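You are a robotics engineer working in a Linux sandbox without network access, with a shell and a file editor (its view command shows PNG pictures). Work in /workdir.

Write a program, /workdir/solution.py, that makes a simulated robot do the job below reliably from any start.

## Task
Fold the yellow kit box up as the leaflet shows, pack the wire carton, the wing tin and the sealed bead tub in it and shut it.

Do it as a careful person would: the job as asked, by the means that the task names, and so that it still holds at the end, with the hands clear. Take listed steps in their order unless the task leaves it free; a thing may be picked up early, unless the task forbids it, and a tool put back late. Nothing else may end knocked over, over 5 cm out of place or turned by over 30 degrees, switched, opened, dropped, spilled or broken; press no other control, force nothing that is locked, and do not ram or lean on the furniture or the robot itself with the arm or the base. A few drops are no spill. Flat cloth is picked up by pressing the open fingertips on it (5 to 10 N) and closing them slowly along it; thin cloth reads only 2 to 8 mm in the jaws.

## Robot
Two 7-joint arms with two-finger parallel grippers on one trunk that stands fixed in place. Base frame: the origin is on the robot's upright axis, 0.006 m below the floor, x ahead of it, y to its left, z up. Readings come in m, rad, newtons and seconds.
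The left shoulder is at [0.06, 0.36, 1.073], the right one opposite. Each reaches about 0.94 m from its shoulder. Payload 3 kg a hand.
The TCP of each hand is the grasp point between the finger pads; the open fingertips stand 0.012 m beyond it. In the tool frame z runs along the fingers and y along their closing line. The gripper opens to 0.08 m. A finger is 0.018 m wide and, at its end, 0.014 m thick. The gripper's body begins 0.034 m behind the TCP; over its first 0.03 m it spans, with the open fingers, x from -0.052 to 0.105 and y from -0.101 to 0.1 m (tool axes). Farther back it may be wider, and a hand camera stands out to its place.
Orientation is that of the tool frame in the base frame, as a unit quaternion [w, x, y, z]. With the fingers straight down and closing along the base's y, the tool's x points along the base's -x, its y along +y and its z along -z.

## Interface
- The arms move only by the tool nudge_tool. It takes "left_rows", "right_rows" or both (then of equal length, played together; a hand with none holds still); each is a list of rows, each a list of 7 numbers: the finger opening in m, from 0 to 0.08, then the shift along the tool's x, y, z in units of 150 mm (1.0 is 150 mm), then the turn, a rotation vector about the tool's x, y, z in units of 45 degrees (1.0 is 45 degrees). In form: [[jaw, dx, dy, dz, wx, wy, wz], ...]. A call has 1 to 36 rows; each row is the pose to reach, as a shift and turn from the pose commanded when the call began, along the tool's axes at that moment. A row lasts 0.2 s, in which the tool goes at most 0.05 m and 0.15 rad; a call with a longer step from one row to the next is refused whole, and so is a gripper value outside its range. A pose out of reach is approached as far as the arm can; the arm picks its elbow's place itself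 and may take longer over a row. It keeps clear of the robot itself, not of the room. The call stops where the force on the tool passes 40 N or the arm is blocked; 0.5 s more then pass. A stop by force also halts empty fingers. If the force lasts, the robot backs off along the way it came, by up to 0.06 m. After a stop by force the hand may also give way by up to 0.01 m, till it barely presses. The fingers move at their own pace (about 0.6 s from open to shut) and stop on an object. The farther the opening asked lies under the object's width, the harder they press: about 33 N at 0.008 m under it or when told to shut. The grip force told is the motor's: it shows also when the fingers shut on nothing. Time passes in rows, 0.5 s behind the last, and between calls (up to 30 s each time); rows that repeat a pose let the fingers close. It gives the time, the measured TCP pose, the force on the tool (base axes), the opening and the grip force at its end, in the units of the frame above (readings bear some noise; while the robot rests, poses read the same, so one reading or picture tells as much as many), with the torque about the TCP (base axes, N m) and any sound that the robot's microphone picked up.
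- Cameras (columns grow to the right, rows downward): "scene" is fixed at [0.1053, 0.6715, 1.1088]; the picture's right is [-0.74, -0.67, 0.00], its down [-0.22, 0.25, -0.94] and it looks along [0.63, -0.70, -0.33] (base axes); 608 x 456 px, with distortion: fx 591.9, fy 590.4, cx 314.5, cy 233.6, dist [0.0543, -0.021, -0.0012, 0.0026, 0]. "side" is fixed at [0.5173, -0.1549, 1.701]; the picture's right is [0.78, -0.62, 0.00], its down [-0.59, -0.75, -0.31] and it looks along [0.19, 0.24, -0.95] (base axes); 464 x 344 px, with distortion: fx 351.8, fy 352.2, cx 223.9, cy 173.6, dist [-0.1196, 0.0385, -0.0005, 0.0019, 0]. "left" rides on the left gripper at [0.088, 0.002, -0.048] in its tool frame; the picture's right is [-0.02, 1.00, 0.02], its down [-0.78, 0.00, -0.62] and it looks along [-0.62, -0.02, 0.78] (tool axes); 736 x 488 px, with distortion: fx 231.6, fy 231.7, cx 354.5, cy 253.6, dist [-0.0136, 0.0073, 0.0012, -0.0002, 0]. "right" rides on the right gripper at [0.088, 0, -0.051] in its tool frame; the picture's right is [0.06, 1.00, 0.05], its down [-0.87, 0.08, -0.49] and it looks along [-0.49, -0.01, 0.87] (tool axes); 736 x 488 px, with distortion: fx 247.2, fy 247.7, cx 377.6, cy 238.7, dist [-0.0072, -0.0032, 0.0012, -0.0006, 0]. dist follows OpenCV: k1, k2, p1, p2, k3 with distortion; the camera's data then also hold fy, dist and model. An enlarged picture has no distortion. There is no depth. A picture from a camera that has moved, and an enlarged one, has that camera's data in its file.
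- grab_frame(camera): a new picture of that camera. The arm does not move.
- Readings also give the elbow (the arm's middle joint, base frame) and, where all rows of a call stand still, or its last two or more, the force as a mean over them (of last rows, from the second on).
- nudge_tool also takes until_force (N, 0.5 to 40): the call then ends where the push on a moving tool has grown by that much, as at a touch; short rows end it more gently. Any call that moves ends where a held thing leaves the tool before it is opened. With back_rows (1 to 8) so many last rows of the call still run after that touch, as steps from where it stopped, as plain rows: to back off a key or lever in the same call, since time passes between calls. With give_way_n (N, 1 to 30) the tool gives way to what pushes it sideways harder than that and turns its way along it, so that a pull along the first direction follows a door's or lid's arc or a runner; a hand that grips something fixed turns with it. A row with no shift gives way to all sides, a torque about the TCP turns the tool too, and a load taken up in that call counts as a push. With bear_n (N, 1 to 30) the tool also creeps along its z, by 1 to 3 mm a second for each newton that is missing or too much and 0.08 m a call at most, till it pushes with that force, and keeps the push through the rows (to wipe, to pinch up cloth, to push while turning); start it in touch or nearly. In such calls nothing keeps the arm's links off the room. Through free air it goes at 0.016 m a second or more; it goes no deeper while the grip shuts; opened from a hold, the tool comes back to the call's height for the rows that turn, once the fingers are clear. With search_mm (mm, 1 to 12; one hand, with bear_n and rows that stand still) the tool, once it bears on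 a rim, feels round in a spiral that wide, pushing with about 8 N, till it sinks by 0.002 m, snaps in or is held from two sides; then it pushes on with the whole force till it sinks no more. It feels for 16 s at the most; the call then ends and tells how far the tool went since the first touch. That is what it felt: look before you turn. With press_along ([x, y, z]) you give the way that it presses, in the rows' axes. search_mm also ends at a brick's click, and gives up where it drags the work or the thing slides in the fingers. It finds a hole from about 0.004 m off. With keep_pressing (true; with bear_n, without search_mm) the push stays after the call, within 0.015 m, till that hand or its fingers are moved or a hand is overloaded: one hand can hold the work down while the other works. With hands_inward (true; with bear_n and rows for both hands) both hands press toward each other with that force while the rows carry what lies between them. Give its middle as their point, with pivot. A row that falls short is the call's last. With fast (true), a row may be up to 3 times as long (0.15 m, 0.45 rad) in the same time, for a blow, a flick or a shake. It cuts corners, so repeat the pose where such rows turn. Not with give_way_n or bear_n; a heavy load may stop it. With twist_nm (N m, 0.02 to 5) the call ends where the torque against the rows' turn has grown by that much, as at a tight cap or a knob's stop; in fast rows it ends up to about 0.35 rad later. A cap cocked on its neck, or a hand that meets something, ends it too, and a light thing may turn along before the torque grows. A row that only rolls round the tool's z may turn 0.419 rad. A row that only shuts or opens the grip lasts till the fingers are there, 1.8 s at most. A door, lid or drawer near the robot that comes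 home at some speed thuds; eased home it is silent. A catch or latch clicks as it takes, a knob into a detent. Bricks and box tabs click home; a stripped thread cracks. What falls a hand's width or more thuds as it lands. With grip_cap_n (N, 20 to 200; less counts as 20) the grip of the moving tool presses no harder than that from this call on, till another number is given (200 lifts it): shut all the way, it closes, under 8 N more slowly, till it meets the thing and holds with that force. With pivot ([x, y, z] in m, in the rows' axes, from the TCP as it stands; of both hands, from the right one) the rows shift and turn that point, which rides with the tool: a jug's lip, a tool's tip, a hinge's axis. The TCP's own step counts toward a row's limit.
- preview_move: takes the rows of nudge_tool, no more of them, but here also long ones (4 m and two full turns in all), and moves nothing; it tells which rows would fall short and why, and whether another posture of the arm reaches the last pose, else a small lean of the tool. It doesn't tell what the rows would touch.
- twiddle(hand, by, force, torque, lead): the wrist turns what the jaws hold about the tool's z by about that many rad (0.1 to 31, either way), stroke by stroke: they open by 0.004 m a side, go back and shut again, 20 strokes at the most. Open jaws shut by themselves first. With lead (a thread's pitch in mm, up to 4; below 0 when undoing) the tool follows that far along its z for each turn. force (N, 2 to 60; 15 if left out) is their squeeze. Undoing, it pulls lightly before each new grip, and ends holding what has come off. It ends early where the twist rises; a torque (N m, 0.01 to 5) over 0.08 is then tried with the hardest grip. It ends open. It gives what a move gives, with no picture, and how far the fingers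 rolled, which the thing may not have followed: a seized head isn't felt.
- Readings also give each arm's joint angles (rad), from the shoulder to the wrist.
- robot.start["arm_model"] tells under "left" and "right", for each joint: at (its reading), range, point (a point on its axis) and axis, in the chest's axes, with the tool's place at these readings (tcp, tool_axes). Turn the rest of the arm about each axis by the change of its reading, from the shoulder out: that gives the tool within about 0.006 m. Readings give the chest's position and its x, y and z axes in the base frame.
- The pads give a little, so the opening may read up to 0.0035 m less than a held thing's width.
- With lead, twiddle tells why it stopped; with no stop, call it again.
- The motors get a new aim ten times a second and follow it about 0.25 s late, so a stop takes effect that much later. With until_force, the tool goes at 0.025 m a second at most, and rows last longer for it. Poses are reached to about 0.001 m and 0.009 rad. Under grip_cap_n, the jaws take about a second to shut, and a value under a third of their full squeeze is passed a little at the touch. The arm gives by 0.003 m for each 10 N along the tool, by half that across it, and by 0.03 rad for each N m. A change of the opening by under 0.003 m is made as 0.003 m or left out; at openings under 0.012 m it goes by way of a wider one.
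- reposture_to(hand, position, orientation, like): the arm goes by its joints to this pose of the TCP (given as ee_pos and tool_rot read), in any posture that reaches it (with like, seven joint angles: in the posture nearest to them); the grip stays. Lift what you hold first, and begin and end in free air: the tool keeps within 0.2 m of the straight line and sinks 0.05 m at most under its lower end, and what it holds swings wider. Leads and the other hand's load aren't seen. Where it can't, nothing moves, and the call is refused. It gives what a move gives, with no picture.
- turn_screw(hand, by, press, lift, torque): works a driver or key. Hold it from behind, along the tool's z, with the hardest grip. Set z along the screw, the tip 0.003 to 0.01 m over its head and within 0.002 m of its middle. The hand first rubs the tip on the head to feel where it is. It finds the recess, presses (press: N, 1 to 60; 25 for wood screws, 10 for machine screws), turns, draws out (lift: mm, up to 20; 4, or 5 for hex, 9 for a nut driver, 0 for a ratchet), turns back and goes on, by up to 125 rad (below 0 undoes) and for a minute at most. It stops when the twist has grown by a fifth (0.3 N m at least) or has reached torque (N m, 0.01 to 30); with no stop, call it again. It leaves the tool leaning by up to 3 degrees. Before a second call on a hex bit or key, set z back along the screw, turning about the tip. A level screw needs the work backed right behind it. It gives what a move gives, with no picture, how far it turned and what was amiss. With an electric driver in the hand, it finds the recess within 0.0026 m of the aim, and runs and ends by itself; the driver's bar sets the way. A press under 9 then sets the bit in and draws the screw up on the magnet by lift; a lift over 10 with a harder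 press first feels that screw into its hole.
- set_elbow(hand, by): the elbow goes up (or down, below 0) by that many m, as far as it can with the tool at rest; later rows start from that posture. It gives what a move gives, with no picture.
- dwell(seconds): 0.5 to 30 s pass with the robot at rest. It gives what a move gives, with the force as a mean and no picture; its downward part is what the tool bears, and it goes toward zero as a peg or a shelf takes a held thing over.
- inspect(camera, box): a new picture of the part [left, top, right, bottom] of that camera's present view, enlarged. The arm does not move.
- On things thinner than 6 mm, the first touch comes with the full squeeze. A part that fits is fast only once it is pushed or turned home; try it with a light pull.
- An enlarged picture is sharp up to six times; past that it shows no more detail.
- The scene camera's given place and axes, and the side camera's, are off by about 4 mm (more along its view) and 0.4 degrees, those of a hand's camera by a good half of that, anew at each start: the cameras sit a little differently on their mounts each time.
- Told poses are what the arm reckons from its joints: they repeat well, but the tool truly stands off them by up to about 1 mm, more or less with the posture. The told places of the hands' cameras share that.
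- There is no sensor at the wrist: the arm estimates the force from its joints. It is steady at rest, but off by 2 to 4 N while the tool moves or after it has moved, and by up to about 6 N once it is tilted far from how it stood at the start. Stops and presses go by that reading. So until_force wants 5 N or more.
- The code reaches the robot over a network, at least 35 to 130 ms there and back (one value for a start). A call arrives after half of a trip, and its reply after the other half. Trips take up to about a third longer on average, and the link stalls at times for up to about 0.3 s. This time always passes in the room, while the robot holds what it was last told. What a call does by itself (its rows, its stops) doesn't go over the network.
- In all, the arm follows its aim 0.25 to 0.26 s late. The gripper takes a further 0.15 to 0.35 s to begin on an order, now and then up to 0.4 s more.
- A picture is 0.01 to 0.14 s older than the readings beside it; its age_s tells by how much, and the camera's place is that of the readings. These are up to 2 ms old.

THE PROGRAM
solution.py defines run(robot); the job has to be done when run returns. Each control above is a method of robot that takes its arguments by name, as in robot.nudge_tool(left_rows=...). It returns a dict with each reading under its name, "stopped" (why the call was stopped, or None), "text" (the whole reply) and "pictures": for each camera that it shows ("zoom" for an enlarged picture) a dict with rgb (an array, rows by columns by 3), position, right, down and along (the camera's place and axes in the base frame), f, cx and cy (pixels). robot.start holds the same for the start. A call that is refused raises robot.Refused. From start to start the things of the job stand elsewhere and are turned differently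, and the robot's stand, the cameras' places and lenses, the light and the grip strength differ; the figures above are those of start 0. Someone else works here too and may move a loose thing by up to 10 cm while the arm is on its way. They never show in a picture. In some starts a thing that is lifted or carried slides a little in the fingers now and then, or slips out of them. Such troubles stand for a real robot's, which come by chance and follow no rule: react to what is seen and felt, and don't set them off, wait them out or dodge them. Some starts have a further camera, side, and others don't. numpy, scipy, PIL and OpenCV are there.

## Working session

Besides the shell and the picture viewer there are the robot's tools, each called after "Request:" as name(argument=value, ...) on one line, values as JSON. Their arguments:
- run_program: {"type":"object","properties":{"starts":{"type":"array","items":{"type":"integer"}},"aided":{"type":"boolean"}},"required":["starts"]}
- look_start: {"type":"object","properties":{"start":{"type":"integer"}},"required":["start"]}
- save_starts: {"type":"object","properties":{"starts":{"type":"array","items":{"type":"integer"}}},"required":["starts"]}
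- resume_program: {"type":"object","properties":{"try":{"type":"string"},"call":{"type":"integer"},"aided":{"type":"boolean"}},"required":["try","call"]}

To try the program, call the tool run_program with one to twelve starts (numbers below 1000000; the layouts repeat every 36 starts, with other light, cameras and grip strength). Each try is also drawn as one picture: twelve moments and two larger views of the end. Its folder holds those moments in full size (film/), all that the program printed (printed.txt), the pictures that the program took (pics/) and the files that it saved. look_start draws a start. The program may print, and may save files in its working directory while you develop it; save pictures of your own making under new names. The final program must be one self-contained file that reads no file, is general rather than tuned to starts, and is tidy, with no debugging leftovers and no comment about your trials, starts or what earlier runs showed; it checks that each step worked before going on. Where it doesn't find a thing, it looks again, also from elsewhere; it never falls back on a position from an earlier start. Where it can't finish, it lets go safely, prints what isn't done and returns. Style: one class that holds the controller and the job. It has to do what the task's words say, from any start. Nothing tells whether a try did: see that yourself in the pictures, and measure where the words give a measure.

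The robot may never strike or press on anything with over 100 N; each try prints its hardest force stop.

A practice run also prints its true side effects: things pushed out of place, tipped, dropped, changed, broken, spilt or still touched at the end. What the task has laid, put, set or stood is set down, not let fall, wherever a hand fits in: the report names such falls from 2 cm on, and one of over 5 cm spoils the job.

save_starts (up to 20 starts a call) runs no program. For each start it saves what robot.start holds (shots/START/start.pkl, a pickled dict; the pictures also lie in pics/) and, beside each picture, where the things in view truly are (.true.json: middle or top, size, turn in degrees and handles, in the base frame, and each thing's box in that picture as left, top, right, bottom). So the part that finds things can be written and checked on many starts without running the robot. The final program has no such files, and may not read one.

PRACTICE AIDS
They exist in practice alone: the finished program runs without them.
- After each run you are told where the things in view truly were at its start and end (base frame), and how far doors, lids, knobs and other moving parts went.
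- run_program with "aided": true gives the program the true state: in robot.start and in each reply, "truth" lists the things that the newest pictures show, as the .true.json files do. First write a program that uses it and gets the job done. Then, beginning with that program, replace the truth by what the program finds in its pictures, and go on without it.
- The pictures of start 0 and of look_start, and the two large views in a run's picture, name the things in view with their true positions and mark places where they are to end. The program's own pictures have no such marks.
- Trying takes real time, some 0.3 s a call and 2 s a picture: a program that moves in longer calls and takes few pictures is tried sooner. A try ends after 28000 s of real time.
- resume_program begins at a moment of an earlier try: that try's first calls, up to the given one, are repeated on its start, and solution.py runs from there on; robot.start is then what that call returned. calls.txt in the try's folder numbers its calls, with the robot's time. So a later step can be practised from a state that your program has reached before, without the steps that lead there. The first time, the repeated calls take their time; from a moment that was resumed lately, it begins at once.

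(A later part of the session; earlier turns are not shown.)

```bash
            cost = lean + 2 * abs(lean * sin(toward)) + 10 * max(0, far) + 10 * np.maximum(depth, 0).sum()
            cost += abs(wrap(camera - heading - self.box['yaw'])) / 60 + 3 * (hand == LEFT)
            options.append((cost, hand, pose, (x, y, heading)))
        return min(options, key=lambda option: option[0])[1:]

    def pack(self, thing):
        self.bring_for_lid()
        self.find_things([thing], self.things[thing][0])
        picture = self.picture_over(RIGHT, self.things[thing][0] + 200 * UP, 270)
        hand, pose, (x, y, heading) = self.choose_grip(thing, picture)
        place = self.things[thing][0]
        self.park(OTHER[hand])
        self.move(hand, pose._replace(p=pose.p + 45 * UP), 200)
        if self.go(hand, pose, until_force=10):
            raise Setback(f'the fingers met something at the {thing}')
        self.jaws(hand, 0, grip_cap_n=20)
        self.check_grip(hand, 28, 62)
        width = self.opening(hand)
        over = lambda z: self.box_pose((x, y, z), aim(heading))
        lifted = self.shifted(hand, 54)
        first, last = (wrap(bearing(p.R[:, 0]), 180 + 60 * SIGN[hand]) for p in (pose, over(0)))
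        path = [self.eased(hand, Pose(lifted.p + k * (over(60).p - lifted.p), aim(first + k * (last - first)), 0))
                for k in np.linspace(0, 1, 9)[1:]]
        if self.go(hand, lifted, *path, over(60), over(26), step=20):
            raise Setback(f'the {thing} slipped out')
        self.go(hand, over(7), step=3, until_force=6)
        self.jaws(hand, width + 7, grip_cap_n=200)
        self.go(hand, self.shifted(hand, 60), step=12)
        self.packed[thing] = x, y

    # Shutting

    def lid_point(self, panel, r, n, **bends):
        """Box y and z of a point of the lid or the flap, with the back wall upright unless told otherwise."""
        p, R = frame(panel, {**self.box, 'x': 0, 'y': 0, 'z': 0, 'yaw': 0, 'back': 90, **bends})
        return (p + R @ (r, 0, n))[1:]

    def shut(self):
        self.bring_for_lid()
        self.park(LEFT)
        thumb = lambda z: self.box_pose((-68, -35, z), ry(-70) @ aim(0), tool=(-9, 0, 12))
        self.move(RIGHT, thumb(58))
        self.go(RIGHT, thumb(35), step=2.5)

        def rod(back, lid, x=45, r=95):
            gap = 1.5 + 9 * abs(cos(back + lid)) + 18 * abs(sin(back + lid))
            return self.box_pose((x, *self.lid_point('lid', r, -gap, back=back, lid=lid)), ry(80) @ aim(180))

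        self.move(LEFT, rod(35, 0, 110))
        self.go(LEFT, *(rod(a, 0) for a in sweep(35, 90, 5)), *(rod(90, a) for a in sweep(0, 50, 4)), step=15)
        self.go(RIGHT, self.shifted(RIGHT, 12), self.shifted(RIGHT, 12, 50))
        self.go(LEFT, rod(90, 55, r=92), rod(90, 60, r=90), rod(90, 64, r=88), step=4)
        self.tuck()

    def tuck(self):
        """One finger bends the flap in while the other bears on the lid. The left hand backs the box meanwhile."""
        def straddle(lid, flap, dy=0, dz=0):
            lean = np.degrees(np.arcsin((21 * sin(flap) - 1.5 * cos(flap) + 1.5) / 38)) + lid - 90
            y, z = self.lid_point('flap', 21, -1.5, lid=lid, flap=flap)
            return self.box_pose((0, y + dy, z + dz), rx(lean) @ ry(-18) @ aim(180), 38, (8, -19, 12))

        self.move(RIGHT, straddle(66, 50, 0, 25), 200)
        self.go(RIGHT, straddle(66, 50), step=5)
        self.go(LEFT, self.shifted(LEFT, 12), self.shifted(LEFT, 12, 70))
        backing = lambda y: self.box_pose((0, y, 38), rx(-18) @ ry(15) @ aim(90), tool=(-9, 0, 12))
        self.move(LEFT, backing(170), 110)
        self.go(LEFT, backing(95))
        self.go(LEFT, backing(73), step=5)
        self.go(RIGHT, *(straddle(66, a) for a in range(50, 106, 5)), *(straddle(a, 105) for a in range(66, 78)),
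                straddle(77, 105), straddle(77, 105, -7, 1), step=4)
        self.go(LEFT, backing(150))
        self.park(LEFT)
        _, y, z = (self.pose[RIGHT].p + self.pose[RIGHT].R @ (8, 19, 12) - self.at(0, 0)) @ rz(self.box['yaw'])
        press = lambda z: self.box_pose((0, y, z), rx(-10) @ ry(-18) @ aim(180), 38, (8, 19, 12))
        self.go(RIGHT, press(z), step=4)
        self.go(RIGHT, press(WALL), step=2)
        self.wait(15)
        self.go(RIGHT, press(80), step=8)
        self.box.update(back=87, lid=93, flap=86)

    # The job

    def steps(self):
        """Each step's name, action, the panels to measure after it, and the test that it is done."""
        box = lambda *panels: min(self.box[panel] for panel in panels)
        for side in sorted(HANDS, key=lambda wall: self.at(SIGN[wall], 0)[0]):
            yield f'raise the {side} side', lambda: self.raise_side(side), HANDS, lambda: box(side) > 55
        for side in HANDS:
            ears = f'{side} front ear', f'{side} back ear'
            yield f'fold the {side} ears in', lambda: self.fold_ears(side), HANDS + ears, lambda: box(*ears) > 60
        yield 'raise the front wall', self.raise_front, HANDS + ('front',), lambda: box('front') > 35
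        yield 'roll the inner wall over', self.roll_front, ('front', 'top'), lambda: box('front', 'top') > 65
        yield 'click the tabs home', self.lock_front, (), lambda: self.clicked
        yield 'raise the back wall', self.raise_back, ('back', 'flap'), lambda: box('back', 'flap') > 25
        wings = 'left wing', 'right wing'
        yield 'fold the wings in', self.fold_wings, ('back', 'flap') + wings, lambda: box(*wings) > 80
        for thing in sorted(THINGS, key=lambda name: self.things[name][0][0]):
            yield f'pack the {thing}', lambda: self.pack(thing), ('back',), lambda: thing in self.packed
        yield 'shut the lid', self.shut, ('back', 'lid'), lambda: box('back') + box('lid') > 175

    def work(self):
        name = 'find the box and the things'
        try:
            self.survey()
            for name, act, panels, done in self.steps():
                self.attempt(name, act, panels, done)
        except Setback as setback:
            self.let_go()
            print(f'Not done: {name}, and all after it ({setback}).')

    def attempt(self, name, act, panels, done):
        reason = 'it did not hold'
        for _ in range(3):
            if done():
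                return
            try:
                act()
            except Setback as setback:
                reason = setback
                self.let_go()
            self.look(*panels)
        if not done():
            raise Setback(reason)


def run(robot):
    BoxPacker(robot).work()
E
cat > dev/mock.py <<'E'
import sys,pickle; sys.path.insert(0,'/workdir/dev')
import kin
from sol import *
from util import load
L=pickle.load(open('/workdir/dev/lay.pkl','rb'))
class Rob:
    Refused=KeyError
    def __init__(s): s.start=load(16)[0]
class M(BoxPacker):
    def setup(s,n):
        l=L[n]; b=l['th']['yellow kit box']; s.edge=l['U']-5; s.edge_yaw=l['a']; s.box.update(x=b['centre'][0]*1e3,y=b['centre'][1]*1e3,z=l['z'],yaw=b['yaw'])
        for t,k in zip(THINGS,('wire carton','wing tin','sealed bead tub')):
            o=l['th'][k]; s.things[t]=(vec(*(1e3*vec(*o['centre'][:2])),l['z']),o['yaw'],1e3*vec(*o['size'][:2]))
        s.q={h:vec(*s.reading[h+'_joint angles']) for h in HANDS}; s.bad={}; s.name='drag'; s.t=0
    def survey(s): pass
    def flag(s,k,v):
        f=sys._getframe(1)
        while f.f_code.co_name in('go','go_together','call','chk','move','grip','jaws','release','crease','<lambda>'): f=f.f_back
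        k=f'{f.f_code.co_name}:{k}'; s.bad[k]=max(s.bad.get(k,-1e9),round(float(v)))
    def chk(s,h,pose):
        a=kin.ARM[h]; q,e=a.ik(s.q[h],pose.p,pose.R); s.q[h]=q
        if e>4e-3: s.flag(h[0]+'FAIL',e*300)
        o=s.overreach(h,pose)
        if o>6: s.flag(h[0]+'far',o)
        m=np.minimum(q-a.lo,a.hi-q)
        if m.min()<.1: s.flag(h[0]+'lim%d'%(m.argmin()+1),10-m.min()*100)
        if abs(q[2])>.7: s.flag(h[0]+'q3',abs(q[2])*10)
        w=a.fk(q)[2][5]
        if w[0]<290 and abs(w[1])<250: s.flag(h[0]+'near',290-w[0])
    def call(s,c,**k):
        if c=='reposture_to':
            h=k['hand']; s.q[h]=vec(*k['like']); w,x,y,z=k['orientation']; s.old[h]=Pose(1e3*vec(*k['position']),Rotation.from_quat([x,y,z,w]).as_matrix(),0); s.chk(h,s.old[h]); s.t+=3
        if c=='dwell': s.t+=k['seconds']
        if c=='nudge_tool':
            base=dict(s.old); hs=[h for h in HANDS if h+'_rows' in k]; s.t+=.8+.2*len(k[hs[0]+'_rows'])
            for i in range(len(k[hs[0]+'_rows'])):
                for h in hs:
                    r=vec(*k[h+'_rows'][i]); p,R,_=base[h]; s.old[h]=Pose(p+R@r[1:4]*150,R@Rotation.from_rotvec(r[4:]*np.pi/4).as_matrix(),0); s.chk(h,s.old[h])
                if norm(s.old[LEFT].p-s.old[RIGHT].p)<330 and i%2==0:
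                    g=kin.clear(s.old[LEFT][:2],s.old[RIGHT][:2])
                    if g<16: s.flag('gap',-g)
        return dict(stopped=None,text='')
    def go_together(s,p,step=30,**k):
        return super().go_together(p,step,**k)
    def in_bench(s,pose):
        d=super().in_bench(pose)
        if d>0: s.flag('BENCH',d)
        return 0
    def check_grip(s,*a): pass
    def opening(s,h): return 45
    def picture(s,h): return dict(rgb=np.full((100,100,3),100),eye=vec(650,0,3000),right=[1,0,0],down=[0,-1,0],along=[0,0,-1],f=50,cx=50,cy=50)
    def look(s,*f,**k):
        middle=s.at(0,40); camera=np.clip(wrap(s.box['yaw'],25,180),*CAM)
        for turn in(0,180): s.picture_over(LEFT,middle+(280 if s.box['back']>20 else 210)*UP,camera+turn)
    def drag_to_edge(s):
        places=[s.on_bench(p) for p,_,_ in s.things.values()]
        goal=s.bench(39,max(v+np.sqrt(max(0,280**2-(u-39)**2)) for u,v in places)); y=wrap(s.box['yaw'],0,180)
        s.box['yaw']+=np.clip(y,min(bearing(goal-vec(170,360,0))+35,32),35)-y; s.box['x'],s.box['y'],_=goal-rz(s.box['yaw'])@(0,51,0)
    def find_things(s,*a): pass
    def choose_grip(s,t,p):
        r=super().choose_grip(t,p); s.picks+=' %s%.0f'%(r[0][0],np.degrees(np.arccos(min(1,-r[1].R[2,2])))); return r
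    def lock_front(s): super().lock_front(); s.clicked=True
    def attempt(s,name,act,p,d): act(); s.look()
import sol; sol.bare_bench=lambda v:v.seen
CAM=(-15,65)
def one(n):
    m=M(Rob()); m.setup(n); m.old=dict(m.pose); m.picks=''; m.work()
    return f"{n} {m.bench(0,m.lane())[:2].round()} t={m.t:.0f}{m.picks} "+' '.join(f'{k}={v}' for k,v in m.bad.items())
if __name__=='__main__':
    from multiprocessing import Pool
    for r in Pool(2).map(one,[int(a) for a in sys.argv[1:]] or range(20)): print(r)
E
time python3 dev/mock.py 16 1 6 8 2 18 0 13
```

```text
16 [503.  18.] t=873 r0 r0 r0 raise_side:lnear=76 bring:llim5=10 bring:llim6=10 bring:lFAIL=1 picture_over:lFAIL=64 picture_over:llim5=10 raise_side:rlim5=10 raise_side:rlim6=8 raise_side:rFAIL=58 park:rlim5=10 park:gap=-10 park:lnear=13 hold:llim7=5 fold_ears:llim7=2 park:rnear=10 raise_back:llim4=6 raise_back:lnear=23 raise_back:lq3=11 picture_over:lq3=8 tuck:gap=-14
1 [564. 214.] t=873 l0 l0 l0 bring:llim5=10 bring:lFAIL=49 picture_over:lFAIL=107 picture_over:llim5=10 raise_side:rlim6=10 raise_side:rFAIL=1276 raise_side:rq3=21 raise_side:rlim2=10 raise_side:rlim1=10 raise_side:rnear=912 park:rFAIL=969 park:rlim1=10 park:rq3=19 park:gap=-12 fold_ears:llim7=9 park:llim4=0 hold:llim7=10 hold:lFAIL=4 bring:llim7=10 raise_back:lq3=9 fold_wings:rlim5=7 fold_wings:rq3=28 both:rq3=18 fold_wings:rlim2=10 fold_wings:rFAIL=1036 fold_wings:rlim6=10 fold_wings:rfar=34 fold_wings:rlim4=10 fold_wings:rlim1=10 both:rFAIL=957 both:rlim1=10 tuck:gap=-14 tuck:rfar=21 tuck:rlim4=10 tuck:rFAIL=128 tuck:rlim2=10 park:rlim2=10
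6 [488. 222.] t=881 l0 l0 l12 raise_side:lnear=66 bring:llim5=10 bring:lFAIL=2 bring:llim6=10 picture_over:lFAIL=71 picture_over:llim5=10 raise_side:rFAIL=1195 raise_side:rlim6=10 raise_side:rlim5=10 raise_side:rq3=19 raise_side:rlim4=10 raise_side:rlim2=10 raise_side:rnear=895 raise_side:rlim1=10 park:rFAIL=964 park:rlim1=10 park:rq3=20 park:gap=-11 fold_ears:lnear=1 fold_ears:lFAIL=38 fold_ears:llim7=10 park:lq3=13 park:llim6=2 hold:llim7=10 hold:lFAIL=32 hold:lq3=7 fold_ears:lq3=8 picture_over:llim7=10 picture_over:lq3=11 bring:llim7=10 bring:lq3=11 roll_front:lq3=8 raise_back:llim4=10 raise_back:lq3=15 raise_back:lFAIL=8 fold_wings:rFAIL=382 fold_wings:rlim5=10 fold_wings:rq3=28 both:rq3=13 fold_wings:rlim2=10 fold_wings:rlim6=10 fold_wings:rfar=28 both:rlim2=10 park:rlim2=2 park:rlim5=4 pack:lq3=9 tuck:gap=-14 tuck:rfar=13
8 [572.  21.] t=872 r0 r0 r28 raise_side:lnear=7 hold:llim7=10 park:gap=-16 raise_side:llim6=10 raise_side:lFAIL=62 raise_side:llim5=10 picture_over:llim5=10 park:lq3=14 park:llim6=10 fold_wings:lfar=6 pack:rfar=11 tuck:gap=-14
2 [539.  21.] t=871 r0 r0 r0 raise_side:lnear=32 bring:lq3=10 picture_over:lq3=14 raise_side:rlim5=10 raise_side:rlim6=9 raise_side:rFAIL=109 park:rlim5=10 park:gap=-10 park:lq3=15 park:llim6=7 hold:llim7=2 fold_ears:llim7=1 tuck:gap=-14
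18 [554.  20.] t=875 r0 r0 r0 raise_side:lnear=18 bring:lq3=10 picture_over:lq3=13 raise_side:rlim5=10 raise_side:rlim6=9 raise_side:rFAIL=108 park:rlim5=10 park:gap=-11 park:lq3=13 park:llim6=5 hold:llim7=0 tuck:gap=-14
0 [558. 102.] t=875 r0 r0 r28 bring:llim5=10 bring:llim6=6 bring:lFAIL=76 picture_over:lFAIL=133 picture_over:llim5=10 raise_side:rlim5=10 raise_side:rFAIL=216 raise_side:rlim6=10 park:rlim5=10 park:gap=-12 hold:llim7=10 fold_ears:llim7=9 bring:llim7=6 fold_wings:rlim5=7 both:rlim5=9 tuck:gap=-14
13 [551. 110.] t=873 r0 r0 r0 bring:llim5=10 bring:lFAIL=82 picture_over:lFAIL=134 picture_over:llim5=10 raise_side:rlim5=10 raise_side:rFAIL=258 raise_side:rlim6=10 park:rlim5=10 park:gap=-10 hold:llim7=10 fold_ears:llim7=9 bring:llim7=9 fold_wings:rlim5=7 both:rlim5=2 tuck:gap=-14
real	0m6.930s
user	0m13.100s
sys	0m0.150s
```

```bash
cd /workdir && ls dev && wc -l dev/*.py
```

```text
B
D
L
V
col.py
core.py
e1.py
e2.py
e3.py
e4.py
e5.py
e6.py
e7.py
e8.py
j1.py
j2.py
j3.py
j4.py
job.py
job_v1.py
kin.py
lay.pkl
lay.py
lib0.py
m.py
mock.py
mont.py
rect.py
sol.py
util.py
   12 dev/col.py
  114 dev/core.py
   23 dev/e1.py
   27 dev/e2.py
   29 dev/e3.py
   28 dev/e4.py
   19 dev/e5.py
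   23 dev/e6.py
   16 dev/e7.py
   19 dev/e8.py
   21 dev/j1.py
   20 dev/j2.py
   13 dev/j3.py
   10 dev/j4.py
  144 dev/job.py
  127 dev/job_v1.py
   31 dev/kin.py
   27 dev/lay.py
   66 dev/lib0.py
    2 dev/m.py
   71 dev/mock.py
   11 dev/mont.py
   17 dev/rect.py
  859 dev/sol.py
   18 dev/util.py
 1747 total
```

```bash
cd /workdir && sed -n 1,420p dev/sol.py
```

```text
"""Folds the yellow kit box, packs three things in it and shuts it.

Lengths are in mm and angles in degrees. The box frame has its origin under the middle of the floor
panel, x toward the right side wall and y toward the lid. The bench frame has u behind the bench's
front edge and v along it, to the left. Flat panels are gripped where they overhang that edge.
"""
from collections import namedtuple
from itertools import product

import cv2
import numpy as np
from numpy.linalg import norm
from scipy.optimize import least_squares
from scipy.spatial.transform import Rotation

Pose = namedtuple('Pose', 'p R jaw')
View = namedtuple('View', 'eye corner red yellow light seen')

LEFT, RIGHT = HANDS = 'left', 'right'
OTHER = {LEFT: RIGHT, RIGHT: LEFT}
SIGN = {LEFT: -1, RIGHT: 1}
CARTON, TIN, TUB = THINGS = 'wire carton', 'wing tin', 'bead tub'
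CARD, WALL, THING_HEIGHT, CLUTTER_HEIGHT = 3, 48, 18, 60
BALANCE_Y = 51
REACH = 700
UP = np.array([0., 0., 1.])
TCP, TIP = (0, 0, 0), (0, 0, 12)
HAND_HULL = np.array([(x, k * y, z) for k in np.linspace(-1, 1, 15) for x, y, z in (
    (0, 101, -34), (20, 101, -34), (-20, 101, -34), (31, 101, -60), (-31, 101, -60),
    (-52, 18, -34), (-52, 18, -64), (75, 22, -40), (105, 22, -40), (105, 22, -64))])


def symmetric(*points):
    return [(r, k * t) for r, t in points for k in (1, -1)]


def blank_panels():
    """Each panel's parent, direction from it, distance of its crease, and outline (outward, along the crease)."""
    panels = {
        'floor': (None, 0, 0, symmetric((-76.5, 71.7), (76.5, 71.7))),
        'front': ('floor', -90, 71.7, symmetric((0, 78), (46.3, 78))),
        'top': ('front', 0, 46.3, symmetric((0, 76), (5.5, 76))),
        'inner': ('top', 0, 5.5, symmetric((0, 74), (44.3, 71), (46, 59))),
        'back': ('floor', 90, 71.7, symmetric((0, 76.5), (45, 76.5))),
        'lid': ('back', 0, 45, symmetric((0, 72.7), (133, 72.7))),
        'flap': ('lid', 0, 133, symmetric((0, 67), (36.6, 55.5)))}
    wing = (0, 6.3), (8, 7.8), (16, 13.3), (29, 31.3), (37.3, 46.3), (37.3, 111.8), (0, 125.8)
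    for side, g in SIGN.items():
        panels[side] = ('floor', 90 - 90 * g, 76.5, symmetric((0, 68.7), (45, 68.7)))
        panels[f'{side} wing'] = ('lid', -90 * g, 72, [(r, g * t) for r, t in wing])
        for end, f, length in (('back', 1, 51.8), ('front', -1, 59.5)):
            ear = (0, 3.5), (length, 3.5), (length, 33.3), (length - 20, 43.3), (0, 43.3)
            panels[f'{side} {end} ear'] = (side, 90 * g * f, 68.5, [(r, -g * f * t) for r, t in ear])
    return panels


PANELS = blank_panels()
SLABS = {name: np.array([(r, t, n) for r, t in panel[3] for n in (-CARD / 2, CARD / 2)])
         for name, panel in PANELS.items()}


def vec(*values):
    return np.array(values, float)


def sin(a):
    return np.sin(np.radians(a))


def cos(a):
    return np.cos(np.radians(a))


def bearing(v):
    return np.degrees(np.arctan2(v[1], v[0]))


def wrap(a, middle=0, period=360):
    return (a - middle + period / 2) % period - period / 2 + middle


def rx(a):
    return vec((1, 0, 0), (0, cos(a), -sin(a)), (0, sin(a), cos(a)))


def ry(a):
    return vec((cos(a), 0, sin(a)), (0, 1, 0), (-sin(a), 0, cos(a)))


def rz(a):
    return vec((cos(a), -sin(a), 0), (sin(a), cos(a), 0), (0, 0, 1))


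def aim(camera, lean=0, toward=0):
    """Fingers down with the camera at a bearing, then the wrist leant toward another bearing."""
    return rz(toward) @ ry(lean) @ rz(camera - toward) @ np.diag([1., -1., -1.])


def sweep(start, end, step=7):
    return np.linspace(start, end, int(abs(end - start) / step) + 2)


def frame(panel, box):
    """Origin and axes of a panel in the base frame: x outward, y along its crease, z out of its inner face."""
    parent, direction, distance, _ = PANELS[panel]
    if parent is None:
        return vec(box['x'], box['y'], box['z'] + CARD / 2), rz(box['yaw'])
    p, R = frame(parent, box)
    R = R @ rz(direction)
    return p + distance * R[:, 0], R @ ry(-box[panel])


def plan_view(picture, middle, half):
    """The picture laid on the level plane through middle at 1 mm a pixel: columns along x, rows along y."""
    corner = middle - vec(half, half, 0)
    x, y = np.meshgrid(*[np.arange(2 * half, dtype='f')] * 2)
    ray = np.dstack([x, y, 0 * x]) + (corner - picture['eye']).astype('f')
    x, y, depth = (ray @ np.float32(picture[axis]) for axis in ('right', 'down', 'along'))
    x, y = x / np.maximum(depth, 1), y / np.maximum(depth, 1)
    rows, columns = picture['rgb'].shape[:2]
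    f, cx, cy = picture['f'], picture['cx'], picture['cy']
    k1, k2, p1, p2, k3 = picture.get('dist', [0] * 5)
    r = np.minimum(x * x + y * y, (rows ** 2 + columns ** 2) / (2 * f) ** 2)
    gain = 1 + r * (k1 + r * (k2 + r * k3))
    column = cx + f * (x * gain + 2 * p1 * x * y + p2 * (r + 2 * x * x))
    row = cy + picture.get('fy', f) * (y * gain + p1 * (r + 2 * y * y) + 2 * p2 * x * y)
    seen = (depth > 20) & (column > 0) & (column < columns - 1) & (row > 0) & (row < rows - 1)
    rgb = cv2.GaussianBlur(np.float32(picture['rgb']), (0, 0), .6)
    red, green, blue = np.log(cv2.remap(rgb, np.float32(column), np.float32(row), cv2.INTER_LINEAR).T + 6)
    return View(picture['eye'], corner, (red - green).T, (green - blue).T, green.T, seen)


def project(view, points):
    ray = points - view.eye
    return (view.eye + ray * (view.corner[2] - view.eye[2]) / ray[:, 2:] - view.corner)[:, :2]


def silhouette(view, box):
    mask = np.zeros(view.seen.shape, np.uint8)
    for panel, slab in SLABS.items():
        p, R = frame(panel, box)
        outline = np.int32(np.round(16 * project(view, p + slab @ R.T)))
        cv2.fillConvexPoly(mask, cv2.convexHull(outline), 1, shift=4)
    return mask


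def bench_colour(view):
    """The bench top is the commonest greenish colour in view."""
    greenish = view.seen & (view.red < np.percentile(view.red[view.seen], 30))
    return np.median(view.red[greenish]), np.median(view.yellow[greenish])


def bare_bench(view):
    red, yellow = bench_colour(view)
    blur = lambda image: cv2.GaussianBlur(image, (0, 0), 1.5)
    return view.seen & (abs(blur(view.red) - red) < .13) & (abs(blur(view.yellow) - yellow) < .2)


def card_evidence(view):
    """1 where the view shows yellow card, -1 where it shows something else, 0 where it shows nothing."""
    yellow = view.yellow - bench_colour(view)[1]
    card = np.percentile(yellow[view.seen], 96)
    return np.float32(np.clip((yellow - np.clip(.55 * card, .3, .7)) / .15, -1, 1) * view.seen)


def thing_mask(view, thing):
    red, yellow = (cv2.GaussianBlur(image, (0, 0), 1) - bench
                   for image, bench in zip((view.red, view.yellow), bench_colour(view)))
    return view.seen & {CARTON: (red > .62) & (yellow < .35),
                        TIN: (red < -.16) & (yellow < .1),
                        TUB: (yellow > .3) & (red < .62)}[thing]


class Setback(Exception):
    """A step did not go as planned."""


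class BoxPacker:
    def __init__(self, robot):
        self.robot = robot
        self.reading = robot.start
        self.pose = {hand: Pose(*self.measured(hand), 80) for hand in HANDS}
        self.mount = {hand: np.zeros(3) for hand in HANDS}
        self.box = dict.fromkeys([*PANELS, 'x', 'y', 'z', 'yaw'], 0.)
        self.edge = self.edge_yaw = 0.
        self.things, self.packed = {}, {}
        self.clicked = False

    # Frames

    def at(self, x, y, z=0):
        return vec(self.box['x'], self.box['y'], self.box['z']) + rz(self.box['yaw']) @ vec(x, y, z)

    def bench(self, u, v, z=0):
        return rz(self.edge_yaw) @ vec(self.edge + u, v, self.box['z'] + z)

    def on_bench(self, p):
        return (p - self.bench(0, 0)) @ rz(self.edge_yaw)[:, :2]

    def box_pose(self, point, R, jaw=0, tool=TIP):
        """The pose that puts a point of the tool at a point of the box frame."""
        R = rz(self.box['yaw']) @ R
        return Pose(self.at(*point) - R @ tool, R, jaw)

    def panel_pose(self, panel, angle, point, camera, slant=0, jaw=0, **bends):
        """The pose that has a panel, folded to an angle, between the fingers."""
        p, R = frame(panel, {**self.box, **bends, panel: angle})
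        return Pose(p + R @ point, R @ ry(90) @ aim(camera, slant, camera), jaw)

    # Arms

    def call(self, control, **arguments):
        try:
            reply = getattr(self.robot, control)(**arguments)
        except self.robot.Refused as refusal:
            raise Setback(f'{control} was refused: {refusal}')
        if 'left_ee_pos' in reply:
            self.reading = reply
        self.clicked |= 'click' in reply['text']
        return reply

    def measured(self, hand):
        w, x, y, z = self.reading[f'{hand}_tool_rot']
        return 1000 * vec(*self.reading[f'{hand}_ee_pos']), Rotation.from_quat([x, y, z, w]).as_matrix()

    def opening(self, hand):
        return 1000 * self.reading[f'{hand}_opening']

    def arm(self, hand):
        model = self.robot.start['arm_model'][hand]
        return model, 1000 * (vec(*model['point'], model['tcp']) + self.robot.start['chest position'])

    def overreach(self, hand, pose):
        wrist = (pose.p - 207 * pose.R[:, 2] - self.arm(hand)[1][0]) @ pose.R
        return np.hypot(norm(wrist[:2]) - 88, wrist[2]) - REACH

    def eased(self, hand, pose):
        """The pose leant about its fingertips toward the shoulder as far as the reach demands."""
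        tip = pose.p + pose.R @ TIP
        toward = rz(bearing(self.arm(hand)[1][0] - tip))
        for lean in range(40):
            R = toward @ ry(lean) @ toward.T @ pose.R
            leant = Pose(tip - R @ TIP, R, pose.jaw)
            if self.overreach(hand, leant) < 0:
                break
        return leant

    def posture(self, hand, pose):
        """Joint angles for a pose, with the elbow upright."""
        model, points = self.arm(hand)

        def miss(q):
            p, R = points[-1], vec(*model['tool_axes']).T
            turns = Rotation.from_rotvec(vec(*model['axis']) * (q - model['at'])[:, None]).as_matrix()
            for turn, centre in zip(turns[::-1], points[-2::-1]):
                p, R = centre + turn @ (p - centre), turn @ R
            return np.r_[(p - pose.p) / 300, Rotation.from_matrix(pose.R @ R.T).as_rotvec(), .02 * q[2]]

        g, heading = SIGN[hand], bearing(pose.p - 207 * pose.R[:, 2] - points[0])
        roll, pitch, twist = Rotation.from_matrix(ry(-149) @ rz(-heading) @ pose.R).as_euler('ZYZ', degrees=True)
        guess = np.radians([g * heading, 17, 0, 132, g * roll, pitch, wrap(g * twist, -45)])
        low, high = vec(*model['range']).T
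        return least_squares(miss, np.clip(guess, low + .1, high - .1), bounds=(low + .05, high - .05)).x

    def go(self, hand, *path, **options):
        return self.go_together({hand: path}, **options)

    def go_together(self, paths, step=30, **options):
        """Runs hands through equally many poses, step mm a row at most. Tells whether a touch or a loss ended it."""
        rows = {hand: [self.pose[hand]] for hand in paths}
        for goals in zip(*paths.values()):
            legs = [(row, row[-1], goal, Rotation.from_matrix(row[-1].R.T @ goal.R).as_rotvec())
                    for row, goal in zip(rows.values(), goals)]
            count = 1 + int(max(max(norm(b.p - a.p) / step, norm(turn) / .14) for _, a, b, turn in legs))
            for row, a, b, turn in legs:
                row += [Pose(a.p + k * (b.p - a.p), a.R @ Rotation.from_rotvec(k * turn).as_matrix(), b.jaw)
                        for k in np.arange(1, count + 1) / count]
        if any(self.in_bench(pose) > self.in_bench(row[0]) + 1 for row in rows.values() for pose in row):
            raise Setback('the hand would hit the bench')
        for first in range(1, max(map(len, rows.values())), 36):
            for hand, row in rows.items():
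                p, R, _ = self.pose[hand]
                options[f'{hand}_rows'] = [np.r_[
                    goal.jaw / 1000, (goal.p - p) @ R / 150,
                    Rotation.from_matrix(R.T @ goal.R).as_rotvec(degrees=True) / 45].tolist()
                    for goal in row[first:first + 36]]
                self.pose[hand] = row[first:first + 36][-1]
            reply = self.call('nudge_tool', **options)
            stop = reply['stopped'] or ('out of reach' if 'out of reach' in reply['text'] else '')
            if stop:
                for hand in rows:
                    self.pose[hand] = Pose(*self.measured(hand), self.pose[hand].jaw)
                if 'held thing' in stop or 'until_force' in options and reply['stopped'] and 'limit' not in stop:
                    return True
                raise Setback(stop)
        return False

    def in_bench(self, pose):
        """How deep the hand's body would lie in the bench top."""
        hull = pose.p + HAND_HULL @ pose.R.T
        return max(0, np.minimum(self.box['z'] + 2 - hull[:, 2], self.on_bench(hull)[:, 0] + 4).max())

    def move(self, hand, pose, height=150):
        """Rises, swings over to a pose and comes straight down on it."""
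        raised = lambda low: Pose(vec(*low.p[:2], max(low.p[2], self.box['z'] + height)), low.R, pose.jaw)
        self.go(hand, raised(self.pose[hand]), step=45)
        above = raised(pose)
        x, y, z, w = Rotation.from_matrix(pose.R).as_quat().tolist()
        reply = self.call('reposture_to', hand=hand, position=(above.p / 1000).tolist(), orientation=[w, x, y, z],
                          like=self.posture(hand, above).tolist())
        if reply['stopped']:
            self.pose[hand] = Pose(*self.measured(hand), pose.jaw)
            raise Setback(reply['stopped'])
        self.pose[hand] = above
        if above.p[2] > pose.p[2]:
            self.go(hand, pose, step=35)

    def shifted(self, hand, up=0, back=0):
        p, R, jaw = self.pose[hand]
        return Pose(p + up * UP - back * R[:, 2], R, jaw)

    def park(self, hand):
        spot = vec(500, self.box['y'] / 2 - 330 * SIGN[hand], self.box['z'] + 250)
        if norm(spot - self.pose[hand].p) > 70:
            self.move(hand, Pose(spot, aim(180 + 60 * SIGN[hand]), self.pose[hand].jaw), 200)

    def wait(self, seconds):
        self.call('dwell', seconds=seconds)

    def jaws(self, hand, jaw, **options):
        self.go(hand, self.pose[hand]._replace(jaw=jaw), **options)

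    def check_grip(self, hand, least=1.5, most=6):
        if not least < self.opening(hand) < most:
            raise Setback(f'the {hand} hand has no proper grip')

    def grip(self, hand, *approach, height=150):
        self.move(hand, approach[0], height)
        self.go(hand, *approach[1:], step=15)
        self.jaws(hand, 0)
        self.check_grip(hand)

    def release(self, hand, jaw=30, back=45):
        self.jaws(hand, jaw)
        self.go(hand, self.shifted(hand, back=back))

    def let_go(self):
        for hand in HANDS:
            try:
                if self.pose[hand].p[2] < self.box['z'] + 190:
                    self.release(hand, min(80, self.opening(hand) + 36), 55)
                self.park(hand)
            except Setback:
                pass

    # Seeing

    def picture(self, hand):
        picture = self.call('grab_frame', camera=hand)['pictures'][hand]
        return {**picture, 'eye': 1000 * vec(*picture['position']) + self.pose[hand].R @ self.mount[hand]}

    def picture_over(self, hand, point, camera):
        self.park(OTHER[hand])
        self.move(hand, self.eased(hand, Pose(point, aim(camera), self.pose[hand].jaw)), 200)
        self.jaws(hand, 80)
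        return self.picture(hand)

    def search(self, views, box, turns):
        """The best rough place and turn of the box in these views, and its score."""
        shrink = lambda image: cv2.resize(np.float32(image), None, fx=.25, fy=.25, interpolation=cv2.INTER_AREA)
        evidence = [np.pad(shrink(card_evidence(view)), 70) for view in views]
        found = []
        for turn in turns:
            trial = {**box, 'yaw': box['yaw'] + turn}
            shapes = [shrink(silhouette(view, trial)) for view in views]
            match = sum(cv2.matchTemplate(seen, 2 * shape - cv2.dilate(shape, np.ones((7, 7))), cv2.TM_CCORR)
                        for seen, shape in zip(evidence, shapes))
            _, score, _, (column, row) = cv2.minMaxLoc(match)
            found.append((score, {**trial, 'x': box['x'] + 4 * (column - 70), 'y': box['y'] + 4 * (row - 70)}))
        return max(found, key=lambda entry: entry[0])

    def fit(self, views, box, free=()):
        """Refines the box's place, turn and the free values until its silhouettes cover the yellow best."""
        evidence = [cv2.GaussianBlur(card_evidence(view), (0, 0), 1) for view in views]
        score = lambda trial: sum(seen[silhouette(view, trial).view(bool)].sum() for view, seen in zip(views, evidence))
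        for panel in [name for name in free if name in PANELS]:
            box = max(({**box, panel: angle} for angle in (box[panel], *range(0, 101, 20))), key=score)
        steps = {'x': 1, 'y': 1, 'yaw': .4, **{name: 3 if name in PANELS else 2 for name in free}}
        best = score(box)
        for scale in (4, 2, 1, .5):
            before = None
            while box is not before:
                before = box
                for (name, step), sign in product(steps.items(), (1, -1)):
                    trial = {**box, name: box[name] + sign * step * scale}
                    value = score(trial)
                    if value > best:
                        best, box = value, trial
        return box

    def look(self, *free, calibrate=False):
        """Finds the box, and the angles of the named panels, from two opposite views."""
        middle = self.at(0, 40)
        camera = np.clip(wrap(self.box['yaw'], 25, 180), -15, 65)
        views, axes = [], []
        for turn in (0, 180):
            point = middle + (280 if self.box['back'] > 20 else 210) * UP
            views.append(plan_view(self.picture_over(LEFT, point, camera + turn), middle, 400))
            axes.append(self.pose[LEFT].R)
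        self.box = self.fit(views, self.search(views, self.box, range(-36, 37, 4))[1], free)
        if calibrate:
            fits = [self.fit([view], self.box, 'z') for view in views]
            places = vec(*([box[axis] for axis in 'xyz'] for box in fits))
            self.box['x'], self.box['y'] = places.mean(0)[:2]
            self.mount[LEFT] += np.mean([(self.at(0, 0) - place) @ R for place, R in zip(places, axes)], 0)
        return views

    def find_edge(self, views):
        """Fits the bench's front edge, in the view from farthest behind it, where its face is hidden."""
        view = max(views, key=lambda view: view.eye[0])
```

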